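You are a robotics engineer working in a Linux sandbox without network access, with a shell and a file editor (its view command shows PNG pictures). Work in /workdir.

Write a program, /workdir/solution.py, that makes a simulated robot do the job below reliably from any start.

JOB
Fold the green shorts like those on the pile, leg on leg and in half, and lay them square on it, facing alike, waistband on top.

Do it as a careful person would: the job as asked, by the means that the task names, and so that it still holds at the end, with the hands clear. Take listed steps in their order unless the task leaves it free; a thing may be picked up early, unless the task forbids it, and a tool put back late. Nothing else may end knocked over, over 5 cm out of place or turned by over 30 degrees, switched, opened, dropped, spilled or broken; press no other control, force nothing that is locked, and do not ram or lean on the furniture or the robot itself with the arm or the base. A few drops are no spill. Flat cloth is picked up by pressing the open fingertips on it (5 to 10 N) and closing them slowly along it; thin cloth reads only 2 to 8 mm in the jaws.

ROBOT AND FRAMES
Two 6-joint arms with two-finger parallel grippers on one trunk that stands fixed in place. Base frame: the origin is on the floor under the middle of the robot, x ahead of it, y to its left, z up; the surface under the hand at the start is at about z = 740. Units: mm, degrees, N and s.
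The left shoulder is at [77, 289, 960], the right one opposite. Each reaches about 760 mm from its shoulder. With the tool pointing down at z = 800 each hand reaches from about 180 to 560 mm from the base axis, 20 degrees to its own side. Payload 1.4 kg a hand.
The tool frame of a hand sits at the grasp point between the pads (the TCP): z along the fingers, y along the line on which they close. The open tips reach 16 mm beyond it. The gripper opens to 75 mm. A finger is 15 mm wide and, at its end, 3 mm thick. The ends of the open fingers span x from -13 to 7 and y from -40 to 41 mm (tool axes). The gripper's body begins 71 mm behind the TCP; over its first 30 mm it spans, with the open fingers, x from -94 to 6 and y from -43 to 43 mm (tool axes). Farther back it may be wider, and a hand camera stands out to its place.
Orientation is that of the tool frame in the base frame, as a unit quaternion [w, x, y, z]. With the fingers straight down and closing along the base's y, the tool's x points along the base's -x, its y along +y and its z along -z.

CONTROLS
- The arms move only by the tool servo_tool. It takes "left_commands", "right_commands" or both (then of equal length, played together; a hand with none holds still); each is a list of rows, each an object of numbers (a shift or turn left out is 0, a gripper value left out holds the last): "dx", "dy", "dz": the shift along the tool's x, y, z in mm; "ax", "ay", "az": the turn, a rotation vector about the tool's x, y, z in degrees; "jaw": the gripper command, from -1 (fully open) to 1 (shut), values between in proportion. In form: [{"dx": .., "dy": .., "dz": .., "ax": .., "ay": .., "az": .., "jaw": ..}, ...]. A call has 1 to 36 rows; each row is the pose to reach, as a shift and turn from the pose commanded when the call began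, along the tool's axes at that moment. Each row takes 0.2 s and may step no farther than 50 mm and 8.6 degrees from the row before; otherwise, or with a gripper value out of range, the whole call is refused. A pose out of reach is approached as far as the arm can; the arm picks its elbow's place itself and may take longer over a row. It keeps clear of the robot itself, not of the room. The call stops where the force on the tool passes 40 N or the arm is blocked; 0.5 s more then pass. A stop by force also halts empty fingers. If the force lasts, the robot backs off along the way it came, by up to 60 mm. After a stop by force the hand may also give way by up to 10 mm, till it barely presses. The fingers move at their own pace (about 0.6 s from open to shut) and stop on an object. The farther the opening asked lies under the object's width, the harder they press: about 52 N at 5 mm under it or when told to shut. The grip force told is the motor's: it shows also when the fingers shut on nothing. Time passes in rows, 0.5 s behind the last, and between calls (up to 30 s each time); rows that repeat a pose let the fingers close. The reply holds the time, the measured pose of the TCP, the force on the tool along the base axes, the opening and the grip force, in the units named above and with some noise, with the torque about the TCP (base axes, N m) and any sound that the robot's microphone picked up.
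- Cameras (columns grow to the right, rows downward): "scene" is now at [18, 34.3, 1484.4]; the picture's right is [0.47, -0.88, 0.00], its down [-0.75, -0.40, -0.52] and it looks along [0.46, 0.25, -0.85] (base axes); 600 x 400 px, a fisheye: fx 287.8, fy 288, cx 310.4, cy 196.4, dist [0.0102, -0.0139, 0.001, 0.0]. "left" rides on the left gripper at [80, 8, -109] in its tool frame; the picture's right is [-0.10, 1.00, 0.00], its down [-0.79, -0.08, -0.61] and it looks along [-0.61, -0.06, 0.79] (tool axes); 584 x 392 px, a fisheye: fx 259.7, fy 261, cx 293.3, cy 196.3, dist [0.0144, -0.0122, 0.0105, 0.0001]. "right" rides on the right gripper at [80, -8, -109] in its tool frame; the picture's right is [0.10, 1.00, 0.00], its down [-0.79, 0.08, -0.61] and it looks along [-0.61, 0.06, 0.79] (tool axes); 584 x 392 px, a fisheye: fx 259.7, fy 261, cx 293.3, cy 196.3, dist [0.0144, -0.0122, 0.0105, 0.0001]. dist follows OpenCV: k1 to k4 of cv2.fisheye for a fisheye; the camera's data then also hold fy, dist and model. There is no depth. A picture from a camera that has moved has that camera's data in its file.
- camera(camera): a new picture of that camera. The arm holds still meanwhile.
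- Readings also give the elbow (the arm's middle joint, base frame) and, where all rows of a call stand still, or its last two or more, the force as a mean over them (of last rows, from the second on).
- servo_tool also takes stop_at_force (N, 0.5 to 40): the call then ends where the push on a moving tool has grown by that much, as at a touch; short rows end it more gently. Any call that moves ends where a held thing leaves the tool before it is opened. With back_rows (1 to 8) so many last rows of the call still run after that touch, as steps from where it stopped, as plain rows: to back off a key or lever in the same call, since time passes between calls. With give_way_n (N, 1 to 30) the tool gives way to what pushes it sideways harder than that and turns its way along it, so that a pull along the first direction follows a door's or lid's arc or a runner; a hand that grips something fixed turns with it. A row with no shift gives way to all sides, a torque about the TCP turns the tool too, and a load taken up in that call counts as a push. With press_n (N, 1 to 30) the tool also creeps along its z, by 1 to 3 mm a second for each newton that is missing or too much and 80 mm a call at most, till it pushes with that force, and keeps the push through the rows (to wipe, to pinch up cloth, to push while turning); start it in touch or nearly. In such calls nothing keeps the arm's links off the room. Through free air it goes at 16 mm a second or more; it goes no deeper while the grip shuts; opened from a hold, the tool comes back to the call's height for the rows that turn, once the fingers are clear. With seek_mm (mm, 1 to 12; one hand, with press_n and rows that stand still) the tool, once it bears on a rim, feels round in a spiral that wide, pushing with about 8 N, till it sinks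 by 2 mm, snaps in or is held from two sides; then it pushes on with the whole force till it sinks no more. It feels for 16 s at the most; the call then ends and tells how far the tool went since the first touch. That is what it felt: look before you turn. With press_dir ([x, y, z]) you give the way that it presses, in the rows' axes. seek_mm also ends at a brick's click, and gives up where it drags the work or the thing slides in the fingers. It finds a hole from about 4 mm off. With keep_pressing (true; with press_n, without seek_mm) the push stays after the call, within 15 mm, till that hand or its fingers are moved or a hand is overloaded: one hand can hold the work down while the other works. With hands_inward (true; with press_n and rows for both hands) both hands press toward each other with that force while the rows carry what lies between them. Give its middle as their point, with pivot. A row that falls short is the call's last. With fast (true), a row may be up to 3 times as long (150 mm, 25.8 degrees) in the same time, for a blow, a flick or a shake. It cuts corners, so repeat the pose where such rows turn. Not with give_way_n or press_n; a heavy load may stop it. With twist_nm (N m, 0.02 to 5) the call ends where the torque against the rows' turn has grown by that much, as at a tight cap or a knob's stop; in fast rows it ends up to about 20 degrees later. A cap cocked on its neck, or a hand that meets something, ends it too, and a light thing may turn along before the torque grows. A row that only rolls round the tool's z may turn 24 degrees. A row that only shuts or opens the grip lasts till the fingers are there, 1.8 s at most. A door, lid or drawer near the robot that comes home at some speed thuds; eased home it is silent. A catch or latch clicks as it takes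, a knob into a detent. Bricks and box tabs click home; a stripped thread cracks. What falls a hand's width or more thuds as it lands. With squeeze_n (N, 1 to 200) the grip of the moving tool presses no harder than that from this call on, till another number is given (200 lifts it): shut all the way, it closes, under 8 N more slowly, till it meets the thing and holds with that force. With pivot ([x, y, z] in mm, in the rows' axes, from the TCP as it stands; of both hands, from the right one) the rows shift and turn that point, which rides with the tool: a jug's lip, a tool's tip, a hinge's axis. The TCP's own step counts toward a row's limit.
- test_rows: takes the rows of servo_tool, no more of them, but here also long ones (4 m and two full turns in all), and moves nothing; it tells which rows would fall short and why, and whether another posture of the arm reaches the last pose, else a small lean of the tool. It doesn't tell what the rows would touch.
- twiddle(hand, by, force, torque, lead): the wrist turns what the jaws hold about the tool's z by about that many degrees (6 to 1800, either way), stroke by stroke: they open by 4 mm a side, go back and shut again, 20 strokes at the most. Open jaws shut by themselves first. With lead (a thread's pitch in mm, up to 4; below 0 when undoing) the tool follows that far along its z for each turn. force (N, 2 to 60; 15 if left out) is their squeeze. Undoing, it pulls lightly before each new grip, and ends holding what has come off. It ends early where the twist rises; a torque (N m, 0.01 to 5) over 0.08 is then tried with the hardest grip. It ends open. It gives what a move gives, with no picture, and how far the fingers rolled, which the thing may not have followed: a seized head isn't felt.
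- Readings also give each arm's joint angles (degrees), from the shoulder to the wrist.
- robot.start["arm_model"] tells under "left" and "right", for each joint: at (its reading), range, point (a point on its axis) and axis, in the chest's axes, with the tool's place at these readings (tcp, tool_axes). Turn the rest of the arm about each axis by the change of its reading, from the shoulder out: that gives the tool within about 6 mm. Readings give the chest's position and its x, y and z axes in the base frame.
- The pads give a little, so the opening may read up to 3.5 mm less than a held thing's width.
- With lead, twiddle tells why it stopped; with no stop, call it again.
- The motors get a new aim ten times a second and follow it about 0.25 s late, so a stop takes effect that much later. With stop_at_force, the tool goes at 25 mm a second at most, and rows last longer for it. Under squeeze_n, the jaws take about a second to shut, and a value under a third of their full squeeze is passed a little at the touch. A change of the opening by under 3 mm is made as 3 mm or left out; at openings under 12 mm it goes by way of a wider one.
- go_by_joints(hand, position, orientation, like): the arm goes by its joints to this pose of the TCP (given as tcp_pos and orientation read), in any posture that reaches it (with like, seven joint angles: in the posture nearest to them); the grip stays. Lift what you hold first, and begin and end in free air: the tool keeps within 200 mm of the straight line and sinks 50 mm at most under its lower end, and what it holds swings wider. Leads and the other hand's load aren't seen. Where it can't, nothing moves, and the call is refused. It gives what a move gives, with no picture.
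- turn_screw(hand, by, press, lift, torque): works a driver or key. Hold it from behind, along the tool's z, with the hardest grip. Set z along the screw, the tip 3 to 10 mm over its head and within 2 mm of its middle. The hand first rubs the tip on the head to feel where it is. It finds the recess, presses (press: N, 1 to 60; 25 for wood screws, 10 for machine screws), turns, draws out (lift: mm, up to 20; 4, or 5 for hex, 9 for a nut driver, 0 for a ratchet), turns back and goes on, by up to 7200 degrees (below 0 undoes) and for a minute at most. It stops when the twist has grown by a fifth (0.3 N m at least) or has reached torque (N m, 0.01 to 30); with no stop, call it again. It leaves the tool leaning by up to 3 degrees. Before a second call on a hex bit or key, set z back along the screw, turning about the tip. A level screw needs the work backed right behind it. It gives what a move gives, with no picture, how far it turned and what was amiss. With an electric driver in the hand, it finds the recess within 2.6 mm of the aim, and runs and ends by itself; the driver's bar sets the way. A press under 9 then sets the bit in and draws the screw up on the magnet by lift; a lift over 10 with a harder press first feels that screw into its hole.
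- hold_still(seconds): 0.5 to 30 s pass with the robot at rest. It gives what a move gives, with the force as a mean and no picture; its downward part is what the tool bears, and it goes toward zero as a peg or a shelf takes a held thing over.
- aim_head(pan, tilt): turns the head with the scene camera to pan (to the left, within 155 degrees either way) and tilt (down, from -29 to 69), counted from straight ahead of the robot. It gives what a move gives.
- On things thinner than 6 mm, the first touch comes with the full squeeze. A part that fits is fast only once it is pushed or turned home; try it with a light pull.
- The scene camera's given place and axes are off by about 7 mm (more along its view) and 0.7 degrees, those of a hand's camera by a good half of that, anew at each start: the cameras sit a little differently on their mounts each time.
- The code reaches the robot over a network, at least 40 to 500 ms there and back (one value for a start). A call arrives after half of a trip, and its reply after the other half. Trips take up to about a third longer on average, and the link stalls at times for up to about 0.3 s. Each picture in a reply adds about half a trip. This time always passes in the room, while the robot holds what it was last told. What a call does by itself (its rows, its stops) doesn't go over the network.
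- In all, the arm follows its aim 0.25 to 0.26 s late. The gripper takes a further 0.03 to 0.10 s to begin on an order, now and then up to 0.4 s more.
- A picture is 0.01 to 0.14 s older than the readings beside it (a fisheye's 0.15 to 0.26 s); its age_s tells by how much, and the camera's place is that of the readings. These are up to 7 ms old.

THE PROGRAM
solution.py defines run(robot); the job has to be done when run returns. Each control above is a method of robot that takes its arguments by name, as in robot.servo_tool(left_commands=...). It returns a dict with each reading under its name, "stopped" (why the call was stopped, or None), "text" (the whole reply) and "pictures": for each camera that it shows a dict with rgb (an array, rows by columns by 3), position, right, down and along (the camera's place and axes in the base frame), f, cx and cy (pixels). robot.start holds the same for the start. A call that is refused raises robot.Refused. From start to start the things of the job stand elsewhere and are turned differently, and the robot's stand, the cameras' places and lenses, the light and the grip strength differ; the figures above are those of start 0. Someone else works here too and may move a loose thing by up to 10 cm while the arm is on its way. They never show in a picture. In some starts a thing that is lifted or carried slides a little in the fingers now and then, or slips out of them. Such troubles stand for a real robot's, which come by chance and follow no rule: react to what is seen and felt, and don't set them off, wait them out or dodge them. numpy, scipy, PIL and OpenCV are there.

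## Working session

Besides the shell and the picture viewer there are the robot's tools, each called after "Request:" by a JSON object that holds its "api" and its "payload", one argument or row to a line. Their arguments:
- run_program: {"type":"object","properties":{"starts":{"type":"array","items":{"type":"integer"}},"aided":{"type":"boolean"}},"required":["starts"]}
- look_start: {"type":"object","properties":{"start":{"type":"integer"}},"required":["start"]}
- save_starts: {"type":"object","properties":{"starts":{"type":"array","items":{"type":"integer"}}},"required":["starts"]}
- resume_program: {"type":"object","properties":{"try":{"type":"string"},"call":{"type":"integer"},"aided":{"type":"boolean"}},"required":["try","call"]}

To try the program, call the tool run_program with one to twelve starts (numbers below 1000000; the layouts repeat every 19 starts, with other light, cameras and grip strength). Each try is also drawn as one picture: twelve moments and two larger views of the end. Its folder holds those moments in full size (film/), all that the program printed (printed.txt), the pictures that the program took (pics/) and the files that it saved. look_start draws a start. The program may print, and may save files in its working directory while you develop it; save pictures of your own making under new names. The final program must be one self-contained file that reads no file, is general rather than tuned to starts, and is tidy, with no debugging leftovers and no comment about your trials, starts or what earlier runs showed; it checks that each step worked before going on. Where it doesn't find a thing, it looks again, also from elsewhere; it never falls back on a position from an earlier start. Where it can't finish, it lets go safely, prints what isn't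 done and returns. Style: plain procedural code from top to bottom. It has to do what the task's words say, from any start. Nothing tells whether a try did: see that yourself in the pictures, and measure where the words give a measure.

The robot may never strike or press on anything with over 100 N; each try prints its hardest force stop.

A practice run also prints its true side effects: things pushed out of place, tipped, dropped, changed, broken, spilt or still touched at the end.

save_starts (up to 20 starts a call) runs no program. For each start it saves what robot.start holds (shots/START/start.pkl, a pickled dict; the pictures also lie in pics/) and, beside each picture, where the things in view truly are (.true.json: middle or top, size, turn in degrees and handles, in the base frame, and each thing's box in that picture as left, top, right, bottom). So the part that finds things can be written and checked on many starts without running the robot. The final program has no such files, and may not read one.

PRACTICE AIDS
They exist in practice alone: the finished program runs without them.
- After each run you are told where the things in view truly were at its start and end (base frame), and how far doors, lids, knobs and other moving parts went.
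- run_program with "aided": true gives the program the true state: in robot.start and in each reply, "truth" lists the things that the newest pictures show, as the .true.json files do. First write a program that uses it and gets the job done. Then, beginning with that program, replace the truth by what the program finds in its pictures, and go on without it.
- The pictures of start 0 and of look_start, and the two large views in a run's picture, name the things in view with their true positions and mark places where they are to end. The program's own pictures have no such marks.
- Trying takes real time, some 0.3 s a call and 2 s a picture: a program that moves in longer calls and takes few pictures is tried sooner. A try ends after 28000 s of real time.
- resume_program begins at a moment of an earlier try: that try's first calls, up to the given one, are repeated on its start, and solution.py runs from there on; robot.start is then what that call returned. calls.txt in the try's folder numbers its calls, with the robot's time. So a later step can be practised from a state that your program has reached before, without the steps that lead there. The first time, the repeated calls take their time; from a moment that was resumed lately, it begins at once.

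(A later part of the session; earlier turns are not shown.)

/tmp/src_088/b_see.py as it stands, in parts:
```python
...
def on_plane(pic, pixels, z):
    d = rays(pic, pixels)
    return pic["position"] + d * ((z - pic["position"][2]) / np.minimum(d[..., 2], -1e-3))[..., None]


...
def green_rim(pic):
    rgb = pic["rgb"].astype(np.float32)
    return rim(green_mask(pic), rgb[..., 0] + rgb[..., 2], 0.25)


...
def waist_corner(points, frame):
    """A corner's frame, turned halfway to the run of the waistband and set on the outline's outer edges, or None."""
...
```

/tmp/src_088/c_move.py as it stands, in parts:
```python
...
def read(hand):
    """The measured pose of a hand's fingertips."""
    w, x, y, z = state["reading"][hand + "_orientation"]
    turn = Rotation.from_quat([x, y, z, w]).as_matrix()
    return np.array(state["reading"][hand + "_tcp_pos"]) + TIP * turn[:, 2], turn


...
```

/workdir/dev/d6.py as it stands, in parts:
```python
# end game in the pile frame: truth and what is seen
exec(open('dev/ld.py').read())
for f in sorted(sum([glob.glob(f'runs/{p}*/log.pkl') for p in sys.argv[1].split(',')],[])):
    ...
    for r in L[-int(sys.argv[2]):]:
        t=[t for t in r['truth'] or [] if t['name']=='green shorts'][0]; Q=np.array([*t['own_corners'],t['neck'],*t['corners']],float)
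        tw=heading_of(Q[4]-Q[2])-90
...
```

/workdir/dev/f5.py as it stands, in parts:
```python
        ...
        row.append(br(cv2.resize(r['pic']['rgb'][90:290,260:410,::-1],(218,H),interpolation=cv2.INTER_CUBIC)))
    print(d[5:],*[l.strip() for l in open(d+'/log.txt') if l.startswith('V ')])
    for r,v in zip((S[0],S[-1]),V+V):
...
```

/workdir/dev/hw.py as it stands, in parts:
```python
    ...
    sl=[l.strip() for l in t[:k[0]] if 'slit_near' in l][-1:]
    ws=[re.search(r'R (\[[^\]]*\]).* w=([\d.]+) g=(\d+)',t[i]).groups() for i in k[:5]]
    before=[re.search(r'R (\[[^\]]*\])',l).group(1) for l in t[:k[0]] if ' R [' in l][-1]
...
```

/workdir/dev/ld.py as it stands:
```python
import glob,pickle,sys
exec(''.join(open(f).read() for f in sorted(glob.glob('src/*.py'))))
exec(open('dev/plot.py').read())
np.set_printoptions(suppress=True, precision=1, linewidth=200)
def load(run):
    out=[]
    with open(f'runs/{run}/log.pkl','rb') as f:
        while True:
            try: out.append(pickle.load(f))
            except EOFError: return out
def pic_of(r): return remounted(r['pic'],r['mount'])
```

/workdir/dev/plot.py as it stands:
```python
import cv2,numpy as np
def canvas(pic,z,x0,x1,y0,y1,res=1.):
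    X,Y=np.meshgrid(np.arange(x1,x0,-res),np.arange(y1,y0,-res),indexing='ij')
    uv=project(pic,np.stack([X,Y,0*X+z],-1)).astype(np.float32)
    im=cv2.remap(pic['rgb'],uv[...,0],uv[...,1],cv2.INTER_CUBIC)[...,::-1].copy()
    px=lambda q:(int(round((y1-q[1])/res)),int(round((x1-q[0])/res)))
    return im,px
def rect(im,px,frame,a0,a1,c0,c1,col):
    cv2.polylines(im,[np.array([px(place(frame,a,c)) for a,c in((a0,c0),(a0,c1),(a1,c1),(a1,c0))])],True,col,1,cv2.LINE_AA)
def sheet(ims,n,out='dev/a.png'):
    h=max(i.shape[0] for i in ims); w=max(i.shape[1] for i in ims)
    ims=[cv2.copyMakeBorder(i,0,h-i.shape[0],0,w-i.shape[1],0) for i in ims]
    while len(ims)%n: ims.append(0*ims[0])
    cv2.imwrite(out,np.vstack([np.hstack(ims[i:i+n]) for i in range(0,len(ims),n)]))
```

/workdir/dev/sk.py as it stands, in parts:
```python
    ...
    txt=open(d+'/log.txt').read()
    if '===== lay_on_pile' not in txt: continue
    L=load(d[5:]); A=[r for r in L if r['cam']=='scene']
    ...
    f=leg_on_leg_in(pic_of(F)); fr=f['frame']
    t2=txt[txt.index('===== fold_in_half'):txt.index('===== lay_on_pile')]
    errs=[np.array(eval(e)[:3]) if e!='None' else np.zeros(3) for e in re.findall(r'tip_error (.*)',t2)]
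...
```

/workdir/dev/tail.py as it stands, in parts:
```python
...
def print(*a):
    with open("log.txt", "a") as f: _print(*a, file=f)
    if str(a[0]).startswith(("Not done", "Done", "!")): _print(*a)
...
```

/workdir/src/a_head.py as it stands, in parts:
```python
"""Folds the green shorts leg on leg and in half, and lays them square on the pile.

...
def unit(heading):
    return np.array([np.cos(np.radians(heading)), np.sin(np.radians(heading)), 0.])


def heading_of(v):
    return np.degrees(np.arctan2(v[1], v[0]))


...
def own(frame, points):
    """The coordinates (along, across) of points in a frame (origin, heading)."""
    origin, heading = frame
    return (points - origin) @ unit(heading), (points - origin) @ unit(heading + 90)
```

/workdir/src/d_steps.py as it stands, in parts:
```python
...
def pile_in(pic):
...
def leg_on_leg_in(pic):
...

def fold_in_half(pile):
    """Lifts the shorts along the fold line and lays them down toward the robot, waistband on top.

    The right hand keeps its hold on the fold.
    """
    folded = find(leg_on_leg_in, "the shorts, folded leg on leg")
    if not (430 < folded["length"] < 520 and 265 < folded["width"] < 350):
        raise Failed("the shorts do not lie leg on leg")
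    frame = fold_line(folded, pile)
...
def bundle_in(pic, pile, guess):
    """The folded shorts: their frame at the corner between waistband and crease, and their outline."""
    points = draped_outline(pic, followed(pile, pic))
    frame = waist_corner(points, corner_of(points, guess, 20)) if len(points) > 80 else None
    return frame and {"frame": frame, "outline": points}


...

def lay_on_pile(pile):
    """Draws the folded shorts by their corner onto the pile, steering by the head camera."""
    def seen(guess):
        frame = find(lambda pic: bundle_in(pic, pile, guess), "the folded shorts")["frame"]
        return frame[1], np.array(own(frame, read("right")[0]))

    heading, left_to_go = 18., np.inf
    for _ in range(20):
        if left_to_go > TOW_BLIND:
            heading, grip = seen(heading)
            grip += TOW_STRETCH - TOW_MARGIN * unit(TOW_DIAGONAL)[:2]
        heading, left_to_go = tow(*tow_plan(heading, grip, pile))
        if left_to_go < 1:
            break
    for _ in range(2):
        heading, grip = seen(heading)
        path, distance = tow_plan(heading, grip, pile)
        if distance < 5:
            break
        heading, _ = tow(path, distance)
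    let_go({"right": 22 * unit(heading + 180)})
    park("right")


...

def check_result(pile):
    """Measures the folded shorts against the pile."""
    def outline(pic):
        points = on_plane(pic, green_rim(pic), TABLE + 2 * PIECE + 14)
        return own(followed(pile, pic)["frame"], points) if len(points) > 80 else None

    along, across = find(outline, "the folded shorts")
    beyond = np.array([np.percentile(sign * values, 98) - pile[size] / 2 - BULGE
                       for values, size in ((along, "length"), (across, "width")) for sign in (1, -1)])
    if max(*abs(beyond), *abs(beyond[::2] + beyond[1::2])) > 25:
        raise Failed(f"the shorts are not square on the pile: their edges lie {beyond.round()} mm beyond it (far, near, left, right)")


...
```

```bash
cd /workdir && cat > dev/f1.py <<'E'
# second fold: planned against achieved
exec(open('dev/ld.py').read())
import os,ast
rows=[]
for d in sorted(glob.glob('runs/0[78][0-9]_*')+glob.glob('runs/09*')):
    if not os.path.exists(d+'/log.txt') or not os.path.exists(d+'/log.pkl'): continue
    txt=open(d+'/log.txt').read()
    m=re.search(r'fold_line (\[.*\])',txt); te=re.findall(r'tip_error (\[.*\])',txt)
    if not m or len(te)!=2 or '===== check_result' not in txt: continue
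    L=load(d[5:]); B=[r for r in L if r['cam']=='scene' and r['stage']=='fold_in_half']; E=[r for r in L if r['cam']=='scene' and r['stage']=='check_result']
    F=[r for r in L if r['cam']=='scene' and r['stage']=='lay_on_pile']
    if not B or not E or not B[0]['truth']: continue
    def Q(r):
        t=[t for t in r['truth'] if t['name']=='green shorts'][0]; return np.array([*t['own_corners'],t['neck'],*t['corners']],float)
    q0,q1,q2=Q(B[0]),Q(F[0]),Q(E[0]); fl=ast.literal_eval(m[1]); te=np.array([ast.literal_eval(t) for t in te])
    def fr(q): return (q[4]*[1,1,0],heading_of(q[4]-(q[2]+q[3])/2)-90)
    P0,P1,P2=[np.array(own(fr(q),q)).T for q in (q0,q1,q2)]
    ach=lambda P:-heading_of((P[:2]-P0[:2]).mean(0))
    fo=leg_on_leg_in(pic_of(B[0])); wf=waist_corner(fo['outline'],fo['frame']); a,c=own(wf,fo['outline']); width=-np.percentile(c[a<-380],1)
    pts=q2[:,:2].astype(np.float32)
    Ws=[(np.ptp(q2@unit(fr(q2)[1]+h))*np.ptp(q2@unit(fr(q2)[1]+h+90)),h) for h in np.arange(-12,12,.5)]; h=min(Ws)[1]
    T={t['name']:t for q in L for t in q['truth'] or []}
    tops=[t for k,t in T.items() if k.startswith('folded')]; ph=max(tops,key=lambda t:t['centre'][2])['yaw']+90
    shut=[l for l in txt[txt.index('===== fold_in_half'):txt.index('===== lay_on_pile')].split('\n') if ' | ' in l]
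    k=max(i for i,l in enumerate(shut) if float(re.search(r'w=([\d.]+)',l)[1])>60)
    tips=[np.array(x.split(),float) for x in re.findall(r'[LR] \[([^\]]*)\]',shut[k])]; tips2=[np.array(x.split(),float) for x in re.findall(r'[LR] \[([^\]]*)\]',shut[k+2])]
    flf=(np.array(fl[0]),fl[1]); rd=[own(flf,t)[0] for t in tips]; rd2=[own(flf,t)[0] for t in tips2]
    row=dict(d=d[5:],plan=fr(q0)[1]-fl[1],seenplan=wf[1]-fl[1],ach1=ach(P1),ach=ach(P2),width=width,tw=-P0[:2,1].min(),te=te,rd=rd,rd2=rd2,W=np.ptp(q2@unit(ph+90)),L=np.ptp(q2@unit(ph)),Wm=np.ptp(q2@unit(fr(q2)[1]+h+90)),Lm=np.ptp(q2@unit(fr(q2)[1]+h)),h=h,
       foldat=own(fr(q0),np.array(fl[0]))[0],hemsum=(P2[:2,0]+P0[:2,0]).mean()/2,nz=q0[4,2]-740,P0=P0,P2=P2)
    rows.append(row)
    print(f"{row['d']:13s} plan {row['plan']:4.1f} (seen {row['seenplan']:4.1f}) ach {row['ach1']:4.1f} {row['ach']:4.1f} diff {row['ach']-row['plan']:5.1f} | te x {te[0,0]:5.1f} {te[1,0]:5.1f} read {rd[0]:4.0f} {rd[1]:4.0f} shut {rd2[0]:4.0f} {rd2[1]:4.0f} | width {width:4.0f} true {row['tw']:4.0f} W {row['W']:4.0f} L {row['L']:4.0f} min {row['Wm']:4.0f} {row['Lm']:4.0f} h {h:4.1f} | fold {row['foldat']:4.0f} got {row['hemsum']:4.0f} nz {row['nz']:3.0f}")
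pickle.dump(rows,open('dev/f1.pkl','wb'))
E
python3 dev/f1.py
```

```text
085_start10   plan -7.0 (seen  4.0) ach -8.0 -11.3 diff  -4.3 | te x  -1.1   0.4 read    2    0 shut    9    5 | width  301 true  371 W  297 L  272 min  286  258 h  8.5 | fold -234 got -223 nz   3
085_start3    plan  3.1 (seen  4.0) ach  0.9 -2.6 diff  -5.7 | te x   4.0   0.9 read   -8   -3 shut   -2    4 | width  294 true  293 W  264 L  289 min  262  289 h  5.0 | fold -253 got -264 nz   4
085_start6    plan  3.1 (seen  4.1) ach  1.4 -0.6 diff  -3.8 | te x   3.0   0.6 read   -2    2 shut   -0    1 | width  301 true  308 W  309 L  278 min  310  275 h -3.0 | fold -252 got -270 nz   3
085_start9    plan  2.4 (seen  3.4) ach  0.4 -1.9 diff  -4.3 | te x  -2.0   8.6 read   -0  -10 shut    6   -4 | width  308 true  308 W  290 L  268 min  293  265 h -2.5 | fold -254 got -271 nz   3
086_start10   plan  5.3 (seen  7.1) ach  2.8 -0.3 diff  -5.6 | te x  -1.0  -3.0 read   -1    5 shut    6    7 | width  301 true  301 W  303 L  290 min  302  284 h -3.0 | fold -265 got -282 nz   2
086_start13   plan  5.3 (seen  7.2) ach  0.8 -0.6 diff  -6.0 | te x   3.9  -2.4 read   -7    1 shut    2    4 | width  304 true  312 W  306 L  280 min  302  283 h  0.5 | fold -267 got -281 nz   4
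086_start3    plan  5.5 (seen  7.2) ach  1.8 -0.2 diff  -5.6 | te x   3.9   1.6 read   -7   -2 shut    0   -5 | width  301 true  303 W  306 L  278 min  303  274 h  1.5 | fold -265 got -279 nz  15
086_start9    plan  6.3 (seen  7.2) ach  6.1  3.0 diff  -3.3 | te x  -0.2   4.5 read   -2   -5 shut    9   -2 | width  300 true  295 W  311 L  288 min  313  286 h -4.0 | fold -265 got -298 nz   3
088_start114  plan  5.8 (seen  7.1) ach  2.2 -0.2 diff  -6.0 | te x  -0.4   1.5 read   -4   -2 shut    3   -2 | width  303 true  294 W  309 L  289 min  305  285 h -0.5 | fold -263 got -277 nz   1
088_start118  plan  4.6 (seen  5.5) ach  1.3 -0.8 diff  -5.4 | te x  -0.7   2.1 read   -1    0 shut    8    0 | width  313 true  317 W  317 L  278 min  314  274 h -1.0 | fold -269 got -282 nz  14
088_start119  plan  5.2 (seen  7.1) ach  2.9  0.5 diff  -4.6 | te x   5.4   1.5 read   -7   -0 shut   -1   -5 | width  301 true  298 W  315 L  295 min  310  287 h -2.5 | fold -268 got -287 nz  13
088_start121  plan  4.7 (seen  5.3) ach  3.7  1.7 diff  -3.0 | te x  -2.1  -3.2 read    0    2 shut    8   -1 | width  312 true  309 W  329 L  292 min  327  292 h -3.0 | fold -268 got -293 nz  14
088_start122  plan  3.5 (seen  5.1) ach  0.0 -2.2 diff  -5.8 | te x  -4.2   1.2 read   -0   -0 shut    9   -8 | width  313 true  319 W  317 L  289 min  310  276 h -2.5 | fold -265 got -276 nz   5
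088_start125  plan  5.4 (seen  7.2) ach  4.2  2.3 diff  -3.1 | te x   5.9   7.8 read   -6   -7 shut    3   -3 | width  296 true  303 W  320 L  288 min  322  286 h -3.5 | fold -264 got -293 nz   5
089_start126  plan  5.9 (seen  6.9) ach  4.4  1.7 diff  -4.1 | te x   3.9   2.3 read   -7   -3 shut    5    2 | width  305 true  309 W  316 L  286 min  319  283 h -3.5 | fold -261 got -288 nz   3
089_start128  plan  5.8 (seen  7.2) ach  5.8  4.8 diff  -1.0 | te x  -3.1   0.1 read    1   -4 shut    4   -4 | width  300 true  298 W  341 L  295 min  350  275 h -11.0 | fold -261 got -292 nz   1
089_start129  plan  7.1 (seen  5.9) ach  2.7  0.0 diff  -7.1 | te x   9.9   0.9 read  -12   -4 shut    1  -10 | width  312 true  292 W  305 L  288 min  301  282 h -0.5 | fold -261 got -286 nz  18
089_start130  plan  5.9 (seen  6.8) ach  0.1 -2.3 diff  -8.3 | te x   8.7  -2.0 read  -10    2 shut   -4    5 | width  306 true  308 W  290 L  284 min  287  274 h  1.0 | fold -258 got -276 nz   7
089_start131  plan  5.0 (seen  7.1) ach  4.2  2.5 diff  -2.5 | te x  -5.6   2.4 read    7   -4 shut   12    1 | width  292 true  284 W  306 L  271 min  314  260 h -6.0 | fold -261 got -278 nz   1
089_start132  plan  5.4 (seen  7.2) ach  7.4  5.5 diff   0.1 | te x  -1.8   7.6 read    1   -6 shut   11   -5 | width  290 true  284 W  328 L  294 min  337  283 h -6.5 | fold -261 got -291 nz   1
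```

```bash
cd /workdir && cat > dev/f2.py <<'E'
import pickle,numpy as np
np.set_printoptions(suppress=True,precision=2,linewidth=200)
R=[r for r in pickle.load(open('dev/f1.pkl','rb')) if r['d']!='085_start10']
def reg(y,name,**X):
    A=np.array([np.ones(len(y)),*X.values()]).T; b=np.linalg.lstsq(A,y,rcond=None)[0]; res=y-A@b
    s=np.sqrt((res**2).sum()/(len(y)-A.shape[1])); se=s*np.sqrt(np.diag(np.linalg.inv(A.T@A)))
    print(f'{name:8s} sd {y.std(ddof=1):.2f} -> {s:.2f}  c {b[0]:.2f}',' '.join(f'{k} {v:.2f}±{e:.2f}' for k,v,e in zip(X,b[1:],se[1:])))
    return res
g=lambda f:np.array([f(r) for r in R],float)
rd=g(lambda r:r['rd'][0]-r['rd'][1]); rd2=g(lambda r:r['rd2'][0]-r['rd2'][1]); te=g(lambda r:r['te'][0,0]-r['te'][1,0])
ach=g(lambda r:r['ach']); plan=g(lambda r:r['plan']); sp=g(lambda r:r['seenplan']); W=g(lambda r:r['W']); Wm=g(lambda r:r['Wm']); width=g(lambda r:r['width']); tw=g(lambda r:r['tw'])
reg(ach-plan,'diff',rd=rd); reg(ach-plan,'diff',rd=rd,te=te); reg(ach-plan,'diff',rd2=rd2,te=te);reg(ach-plan,'diff',rd=rd,rd2=rd2)
reg(ach-plan,'diff',rd=rd,width=width)
reg(ach-plan,'diff',rd=rd,tw=tw)
for k in range(6):
    reg(ach-plan-0.26*rd,'res',**{f'l{k}':g(lambda r:r['te'][0,k]),f'r{k}':g(lambda r:r['te'][1,k])})
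reg(W,'W',ach=ach,tw=tw); reg(Wm,'Wm',ach=ach,tw=tw)
reg(W,'W',sp=sp,rd=rd,width=width);reg(Wm,'Wm',sp=sp,rd=rd,width=width); reg(W,'W',sp=sp,rd=rd,te=te,width=width)
reg(W,'W',s=sp+0.26*rd,width=width)
reg(W,'W',s=sp+0.26*rd,width=width,nz=g(lambda r:r['nz']))
reg(W,'W',s=sp+0.26*rd,width=width,dh=g(lambda r:r['P0'][0,0]-r['P0'][1,0]))
reg(W,'W',s=sp+0.26*rd,width=width,dw=g(lambda r:r['P0'][0,1]-r['P0'][1,1]))
got=g(lambda r:r['hemsum']-r['foldat']); 
reg(got,'got',rd=g(lambda r:np.mean(r['rd'])),te=g(lambda r:r['te'][:,0].mean()))
reg(got,'got',rdl=g(lambda r:r['rd'][0]),rdr=g(lambda r:r['rd'][1]),tel=g(lambda r:r['te'][0,0]),ter=g(lambda r:r['te'][1,0]))
reg(g(lambda r:r['L']),'L',fold=g(lambda r:r['foldat']),rdl=g(lambda r:r['rd'][0]),rdr=g(lambda r:r['rd'][1]),s=sp)
reg(g(lambda r:r['Lm']),'Lm',fold=g(lambda r:r['foldat']),rdl=g(lambda r:r['rd'][0]),rdr=g(lambda r:r['rd'][1]),s=sp)
print(g(lambda r:r['te']).mean(0),g(lambda r:r['te']).std(0))
E
python3 dev/f2.py
```

```text
diff     sd 2.04 -> 1.37  c -4.13 rd 0.25±0.05
diff     sd 2.04 -> 1.40  c -3.97 rd 0.34±0.15 te 0.10±0.16
diff     sd 2.04 -> 1.59  c -4.69 rd2 0.03±0.08 te -0.21±0.09
diff     sd 2.04 -> 1.41  c -4.13 rd 0.24±0.07 rd2 0.00±0.07
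diff     sd 2.04 -> 1.27  c 23.34 rd 0.21±0.05 width -0.09±0.05
diff     sd 2.04 -> 1.38  c 5.57 rd 0.23±0.05 tw -0.03±0.03
res      sd 1.33 -> 1.41  c -4.07 l0 0.02±0.08 r0 -0.04±0.10
res      sd 1.33 -> 1.37  c -3.62 l1 0.06±0.11 r1 0.05±0.06
res      sd 1.33 -> 1.19  c -4.26 l2 0.01±0.12 r2 0.12±0.06
res      sd 1.33 -> 0.96  c -4.47 l3 0.42±0.15 r3 0.40±0.11
res      sd 1.33 -> 1.36  c -3.67 l4 -0.13±0.19 r4 -0.11±0.14
res      sd 1.33 -> 1.39  c -4.28 l5 -0.02±0.20 r5 -0.14±0.17
W        sd 16.58 -> 7.84  c -3.35 ach 7.51±0.94 tw 1.02±0.22
Wm       sd 18.60 -> 6.69  c 22.71 ach 8.85±0.80 tw 0.93±0.19
W        sd 16.58 -> 12.64  c -124.24 sp 8.73±2.56 rd 1.42±0.52 width 1.26±0.51
Wm       sd 18.60 -> 13.83  c -39.87 sp 8.94±2.80 rd 1.88±0.56 width 0.98±0.56
W        sd 16.58 -> 13.08  c -126.66 sp 8.71±2.65 rd 1.59±1.49 te 0.19±1.56 width 1.27±0.54
W        sd 16.58 -> 12.76  c -93.85 s 6.57±1.75 width 1.21±0.52
W        sd 16.58 -> 13.01  c -50.23 s 6.79±1.81 width 1.05±0.58 nz 0.42±0.67
W        sd 16.58 -> 13.12  c -76.00 s 6.78±1.88 width 1.15±0.55 dh 0.16±0.44
W        sd 16.58 -> 12.85  c -71.21 s 6.63±1.76 width 1.11±0.53 dw 0.37±0.42
got      sd 7.16 -> 7.40  c -19.03 rd 0.11±1.34 te -0.52±1.44
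got      sd 7.16 -> 6.82  c -21.48 rdl -1.45±1.05 rdr 1.48±0.91 tel -1.54±1.12 ter 0.87±1.00
L        sd 7.74 -> 7.93  c 214.89 fold -0.23±0.48 rdl -0.32±0.41 rdr 0.16±0.55 s 1.49±1.79
Lm       sd 8.21 -> 7.69  c 124.86 fold -0.59±0.46 rdl -0.79±0.40 rdr 0.17±0.53 s -0.53±1.74
[[ 1.45 -4.82  6.22  1.34  1.67 -0.26]
 [ 1.74 -3.78  0.69 -0.49  1.9  -1.26]] [[4.23 2.89 2.7  1.44 1.7  1.62]
 [3.33 5.53 5.52 2.07 2.26 1.91]]
```

```bash
cd /workdir && cat dev/d5.py; python3 dev/d5.py 089; awk '/===== flatten_bundle/,/===== check_result/' runs/089_start131/log.txt | cut -c1-230
```

```text
exec(open('dev/ld.py').read())
ims=[]
for d in sorted(glob.glob(f'runs/{sys.argv[1]}*')):
    L=[r for r in load(d[5:]) if r['cam']=='right']
    im=cv2.resize(L[-1]['pic']['rgb'][...,::-1].copy(),None,fx=1.6,fy=1.6,interpolation=cv2.INTER_CUBIC); cv2.putText(im,d[5:],(4,14),0,0.5,(0,0,255),1); ims.append(im)
sheet(ims,2)
===== flatten_bundle after call 120
 121 look#27 scene
        TRUTH green shorts {'centre': [444, -463, 784], 'top_z': 819, 'own_corners': [[504, -640, 788], [475, -638, 773], [589, -515, 800], [580, -526, 770]], 'neck': [596, -350, 770]}
      bundle_in {'frame': [[589.6, -327.0, 0.0], -0.1]}
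 122 servo t=230.4 [5s] R [ 564 -345  860] [ 0 13 -1] F=[-5  1 -1] M=-0.00 w=15.6 g=0  
 123 servo t=238.3 [70s] R [ 419 -342  777] [ 0  1 -1] F=[-2  0  9] M=0.08 w=15.6 g=0  
 124 servo t=241.2 [27s] R [ 364 -342  821] [ 0  0 -1] F=[ 0 -1 -2] M=0.02 w=15.6 g=0  
 125 servo t=244.2 [5s] R [ 361 -398  850] [-89   1   1] F=[ 0 -1 -1] M=-0.02 w=15.6 g=0  
 126 servo t=252.1 [54s] R [ 324 -560  822] [-90   1   0] F=[-2  2 -1] M=-0.05 w=15.6 g=0  
 127 servo t=254.3 [4s] R [  88 -588  997] [-75   0   0] F=[ 0 -1  0] M=0.01 w=74.9 g=0  
===== check_result after call 127
```

View /workdir/dev/a.png

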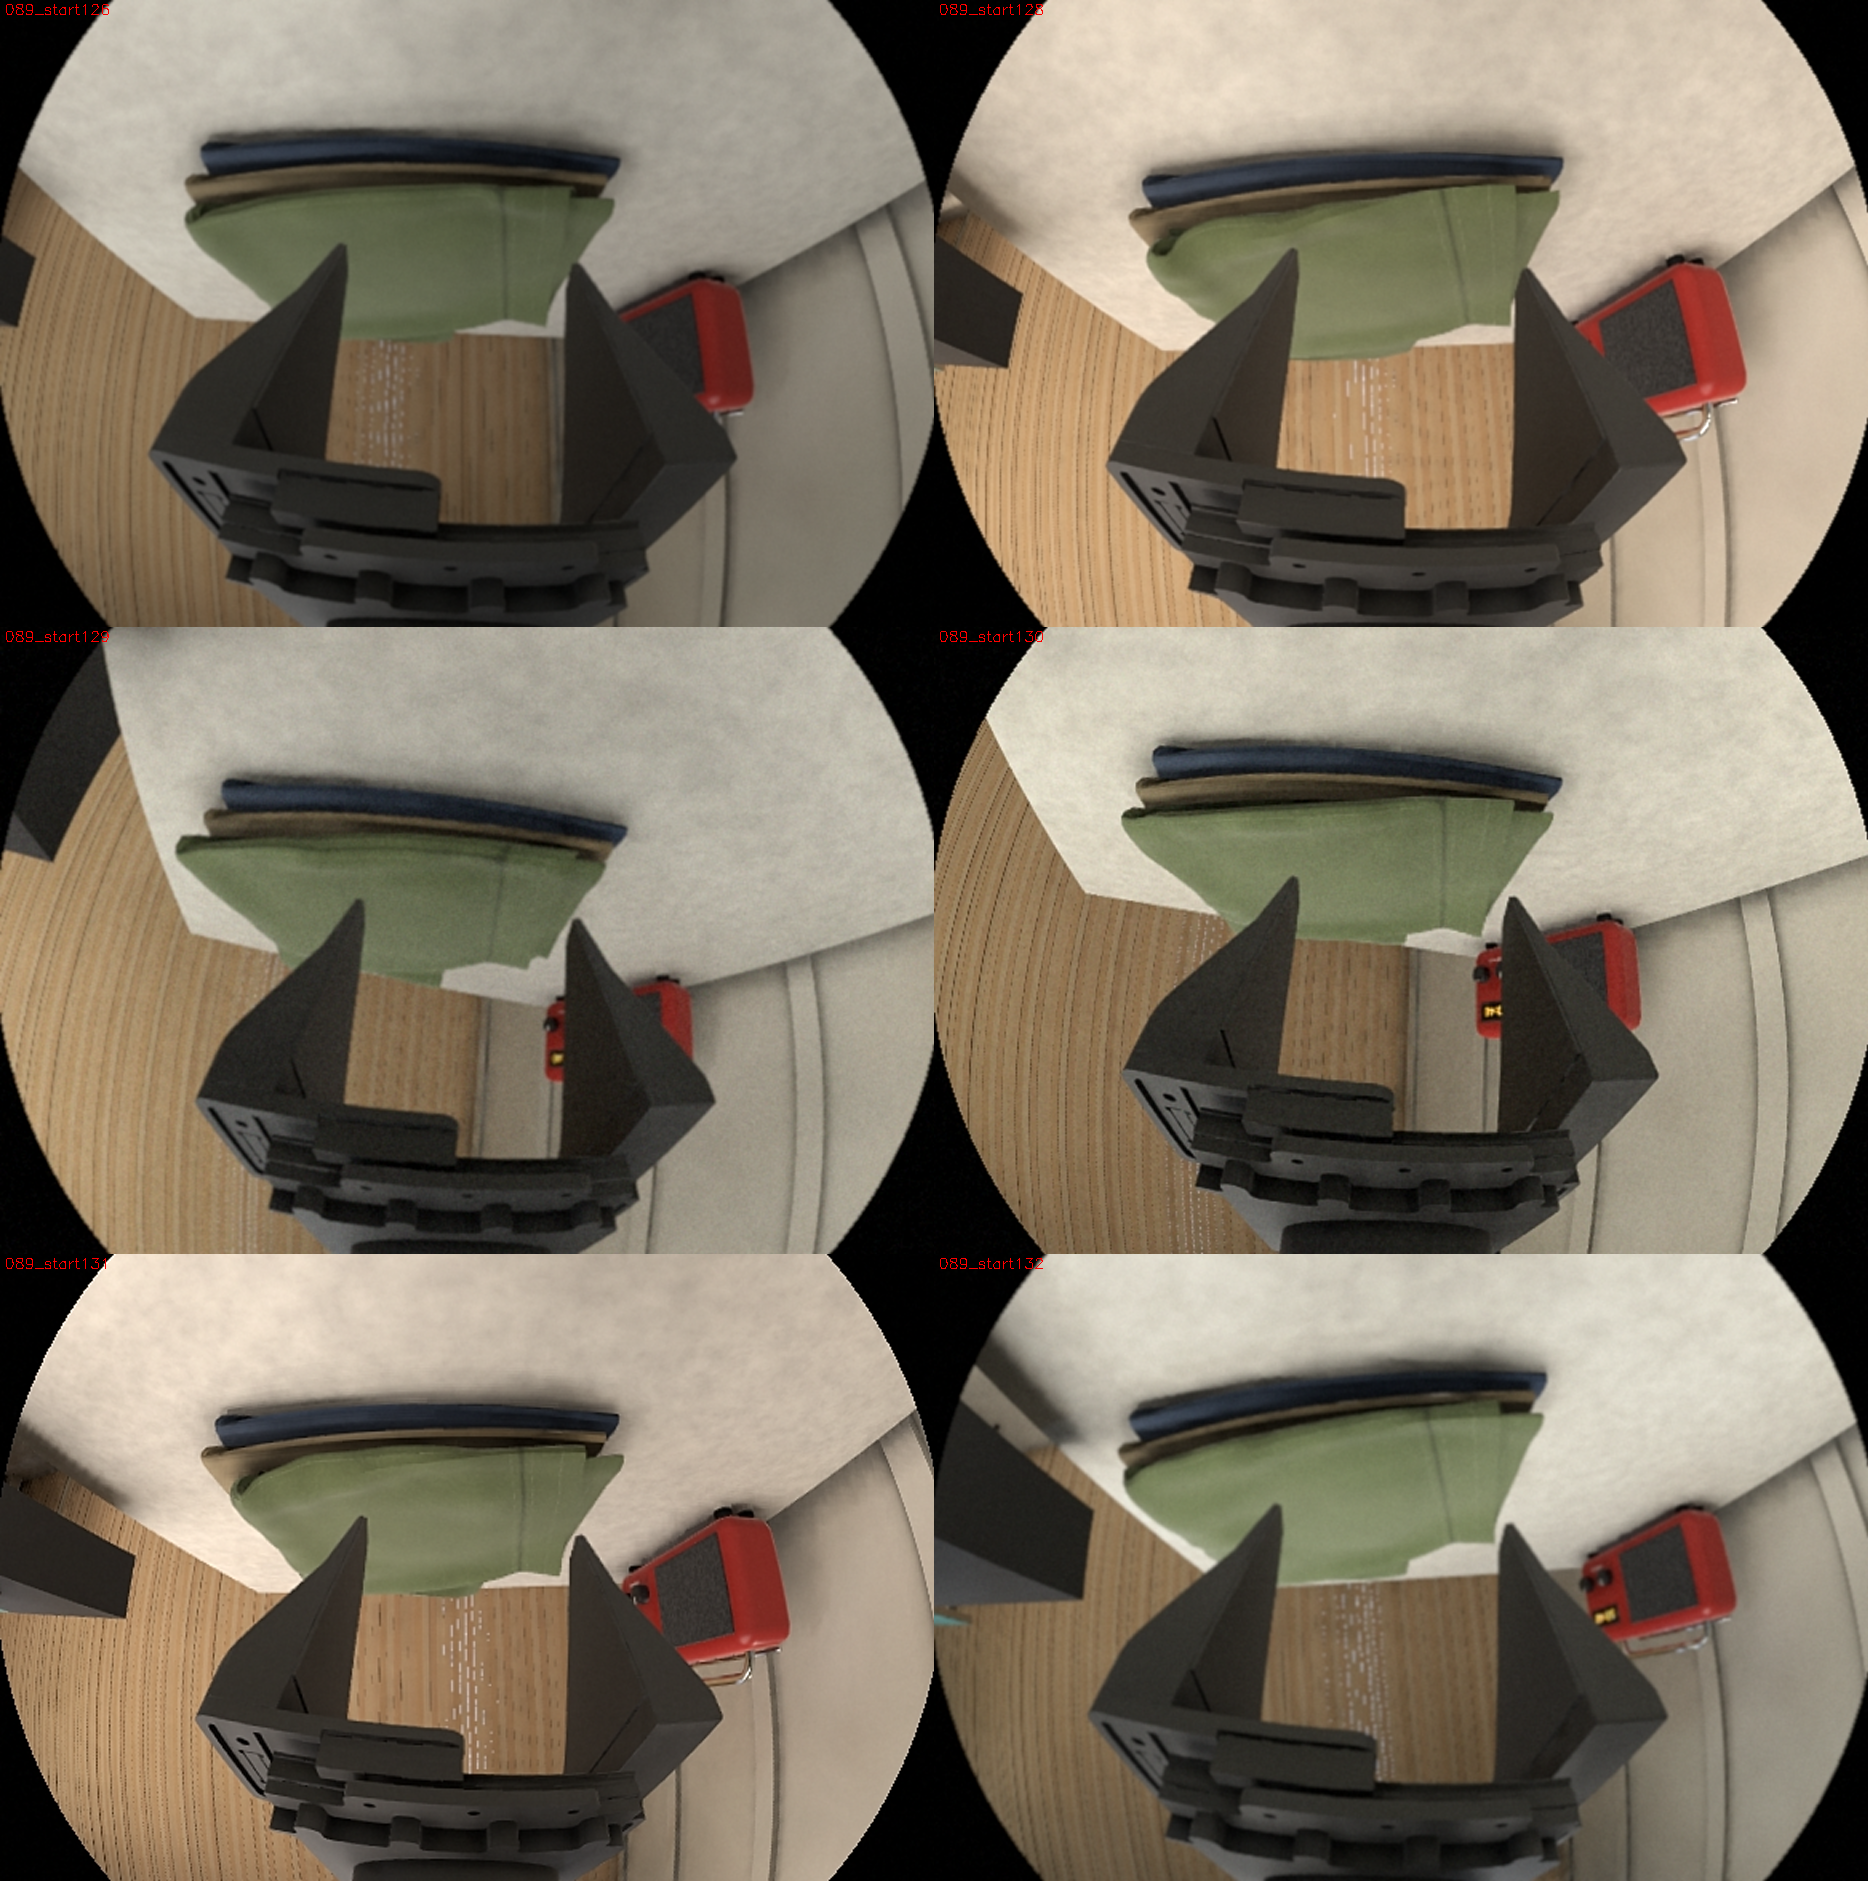

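```bash
cd /workdir && cat > dev/f3.py <<'E'
exec(open('dev/ld.py').read())
R=[r for r in pickle.load(open('dev/f1.pkl','rb')) if r['d']!='085_start10']
out=[]
for r in R:
    A=load(r['d']); pile=pile_in(pic_of([q for q in A if q['cam']=='scene' and q['stage']=='flatten_crease'][-1]))
    L=[q for q in A if q['cam']=='scene' and q['stage']=='lay_on_pile']; ws=[];ls=[]
    for q in L:
        t=[t for t in q['truth'] if t['name']=='green shorts'][0]; Q=np.array([*t['own_corners'],t['neck']],float)
        B=bundle_in(pic_of(q),pile,heading_of(Q[4]-Q[2])-87)
        a,c=own(B['frame'],B['outline']); ws.append(-np.percentile(c,1)); ls.append(-np.median([a[abs(c-x)<20].min(initial=0) for x in range(-30,-200,-20)]))
    T={t['name']:t for q in A for t in q['truth'] or []}
    b=max([t for k,t in T.items() if k.startswith('folded')],key=lambda t:t['centre'][2]); fr=(np.array(b['centre'],float),b['yaw']+90)
    E=[q for q in A if q['stage']=='check_result' and q['cam']=='scene'][0]
    a,c=own(fr,on_plane(pic_of(E),green_rim(pic_of(E)),780)); near=np.median([a[abs(c-x)<20].min(initial=0) for x in range(120,-100,-20)]); far=np.median([a[abs(c-x)<20].max(initial=0) for x in range(130,10,-20)])
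    print(f"{r['d']:13s} W {r['W']:4.0f} L {r['L']:4.0f} body {near:4.0f}..{far:4.0f} {far-near:4.0f} widths",np.round(ws).astype(int),'lengths',np.round(ls).astype(int))
    out.append((r['W'],r['L'],far-near,np.median(ws[:3]),np.median(ls[:3]),np.median(ws[:5]),np.median(ls[:5])))
o=np.array(out); print(np.round(np.corrcoef(o.T),2)); print(o.mean(0),o.std(0))
for i,j in ((0,3),(0,5),(2,4),(2,6),(1,6)):
    p=np.polyfit(o[:,j],o[:,i],1); print(i,j,p.round(2).tolist(),(o[:,i]-np.polyval(p,o[:,j])).std())
E
python3 dev/f3.py
```

```text
085_start3    W  264 L  289 body -122.. 162  285 widths [295 330 350 316 307 320 303 295 281 290 286 291 346] lengths [272 273 276 267 260 261 260 251 250 265 266 265 271]
085_start6    W  309 L  278 body -128.. 145  273 widths [312 345 359 359 307 296 290 293 292 294 296 300] lengths [259 263 261 256 254 251 247 235 229 254 262 261]
085_start9    W  290 L  268 body    0.. 155  155 widths [301 330 348 317 329 339 332 314 292 355] lengths [256 242 248 250 253 250 253 251 247 263]
086_start10   W  303 L  290 body -137.. 147  285 widths [315 322 316 318 329 320 328] lengths [273 268 267 270 269 276 276]
086_start13   W  306 L  280 body -154.. 136  290 widths [306 337 355 330 325 282 297 297] lengths [274 277 276 273 268 264 274 272]
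086_start3    W  306 L  278 body -142.. 139  281 widths [311 322 344 312 311 326 302 303] lengths [262 254 256 256 252 257 271 271]
086_start9    W  311 L  288 body -154.. 138  292 widths [323 329 317 325 339 352 378 376] lengths [278 265 268 271 273 275 280 280]
088_start114  W  309 L  289 body -156.. 130  286 widths [313 315 318 303 301 313 295 294] lengths [276 271 276 270 267 266 274 272]
088_start118  W  317 L  278 body -145.. 135  280 widths [317 326 333 318 304 304 299 303] lengths [265 258 261 257 259 254 269 267]
088_start119  W  315 L  295 body -175.. 119  294 widths [310 329 337 353 312 302 305 311 318] lengths [276 273 277 270 268 268 264 274 274]
088_start121  W  329 L  292 body -152.. 131  283 widths [322 330 336 321 315 317 310 316] lengths [269 264 270 267 266 261 272 270]
088_start122  W  317 L  289 body -161.. 121  282 widths [309 319 326 333 297 295 294 295] lengths [267 264 273 265 260 259 268 267]
088_start125  W  320 L  288 body -163.. 124  287 widths [322 339 360 342 311 320 308 333] lengths [272 268 274 265 263 264 274 271]
089_start126  W  316 L  286 body -141.. 144  285 widths [320 325 357 368 335 300 312 324] lengths [268 268 271 267 262 258 271 269]
089_start128  W  341 L  295 body -139.. 140  280 widths [331 344 359 377 327 318 321 330] lengths [260 250 258 248 247 240 261 259]
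089_start129  W  305 L  288 body -145.. 139  284 widths [308 314 319 307 313 302 304] lengths [264 254 255 258 260 275 274]
089_start130  W  290 L  284 body -137.. 142  279 widths [299 323 342 306 313 324 295 292] lengths [267 262 262 265 262 260 271 272]
089_start131  W  306 L  271 body -121.. 145  266 widths [318 330 363 361 311 300 307 307] lengths [261 253 254 241 242 240 244 244]
089_start132  W  328 L  294 body -138.. 139  276 widths [324 332 333 324 316 315 308 314] lengths [266 260 261 258 253 249 263 260]
[[ 1.   0.4  0.3  0.3  0.   0.4 -0.2]
 [ 0.4  1.   0.6 -0.1  0.6 -0.1  0.5]
 [ 0.3  0.6  1.  -0.1  0.6 -0.1  0.6]
 [ 0.3 -0.1 -0.1  1.  -0.   0.8 -0.2]
 [ 0.   0.6  0.6 -0.   1.  -0.   0.9]
 [ 0.4 -0.1 -0.1  0.8 -0.   1.  -0.2]
 [-0.2  0.5  0.6 -0.2  0.9 -0.2  1. ]]
[309.5 285.3 275.8 327.9 264.6 325.  263.4] [16.1  7.5 29.2  8.7  8.1 10.1  7.6]
0 3 [0.49, 149.28] 15.564355352448734
0 5 [0.7, 83.43] 14.53121908780212
2 4 [2.26, -321.39] 22.785237239398157
2 6 [2.21, -305.93] 23.931841775303766
1 6 [0.49, 154.96] 6.534758976742487
```

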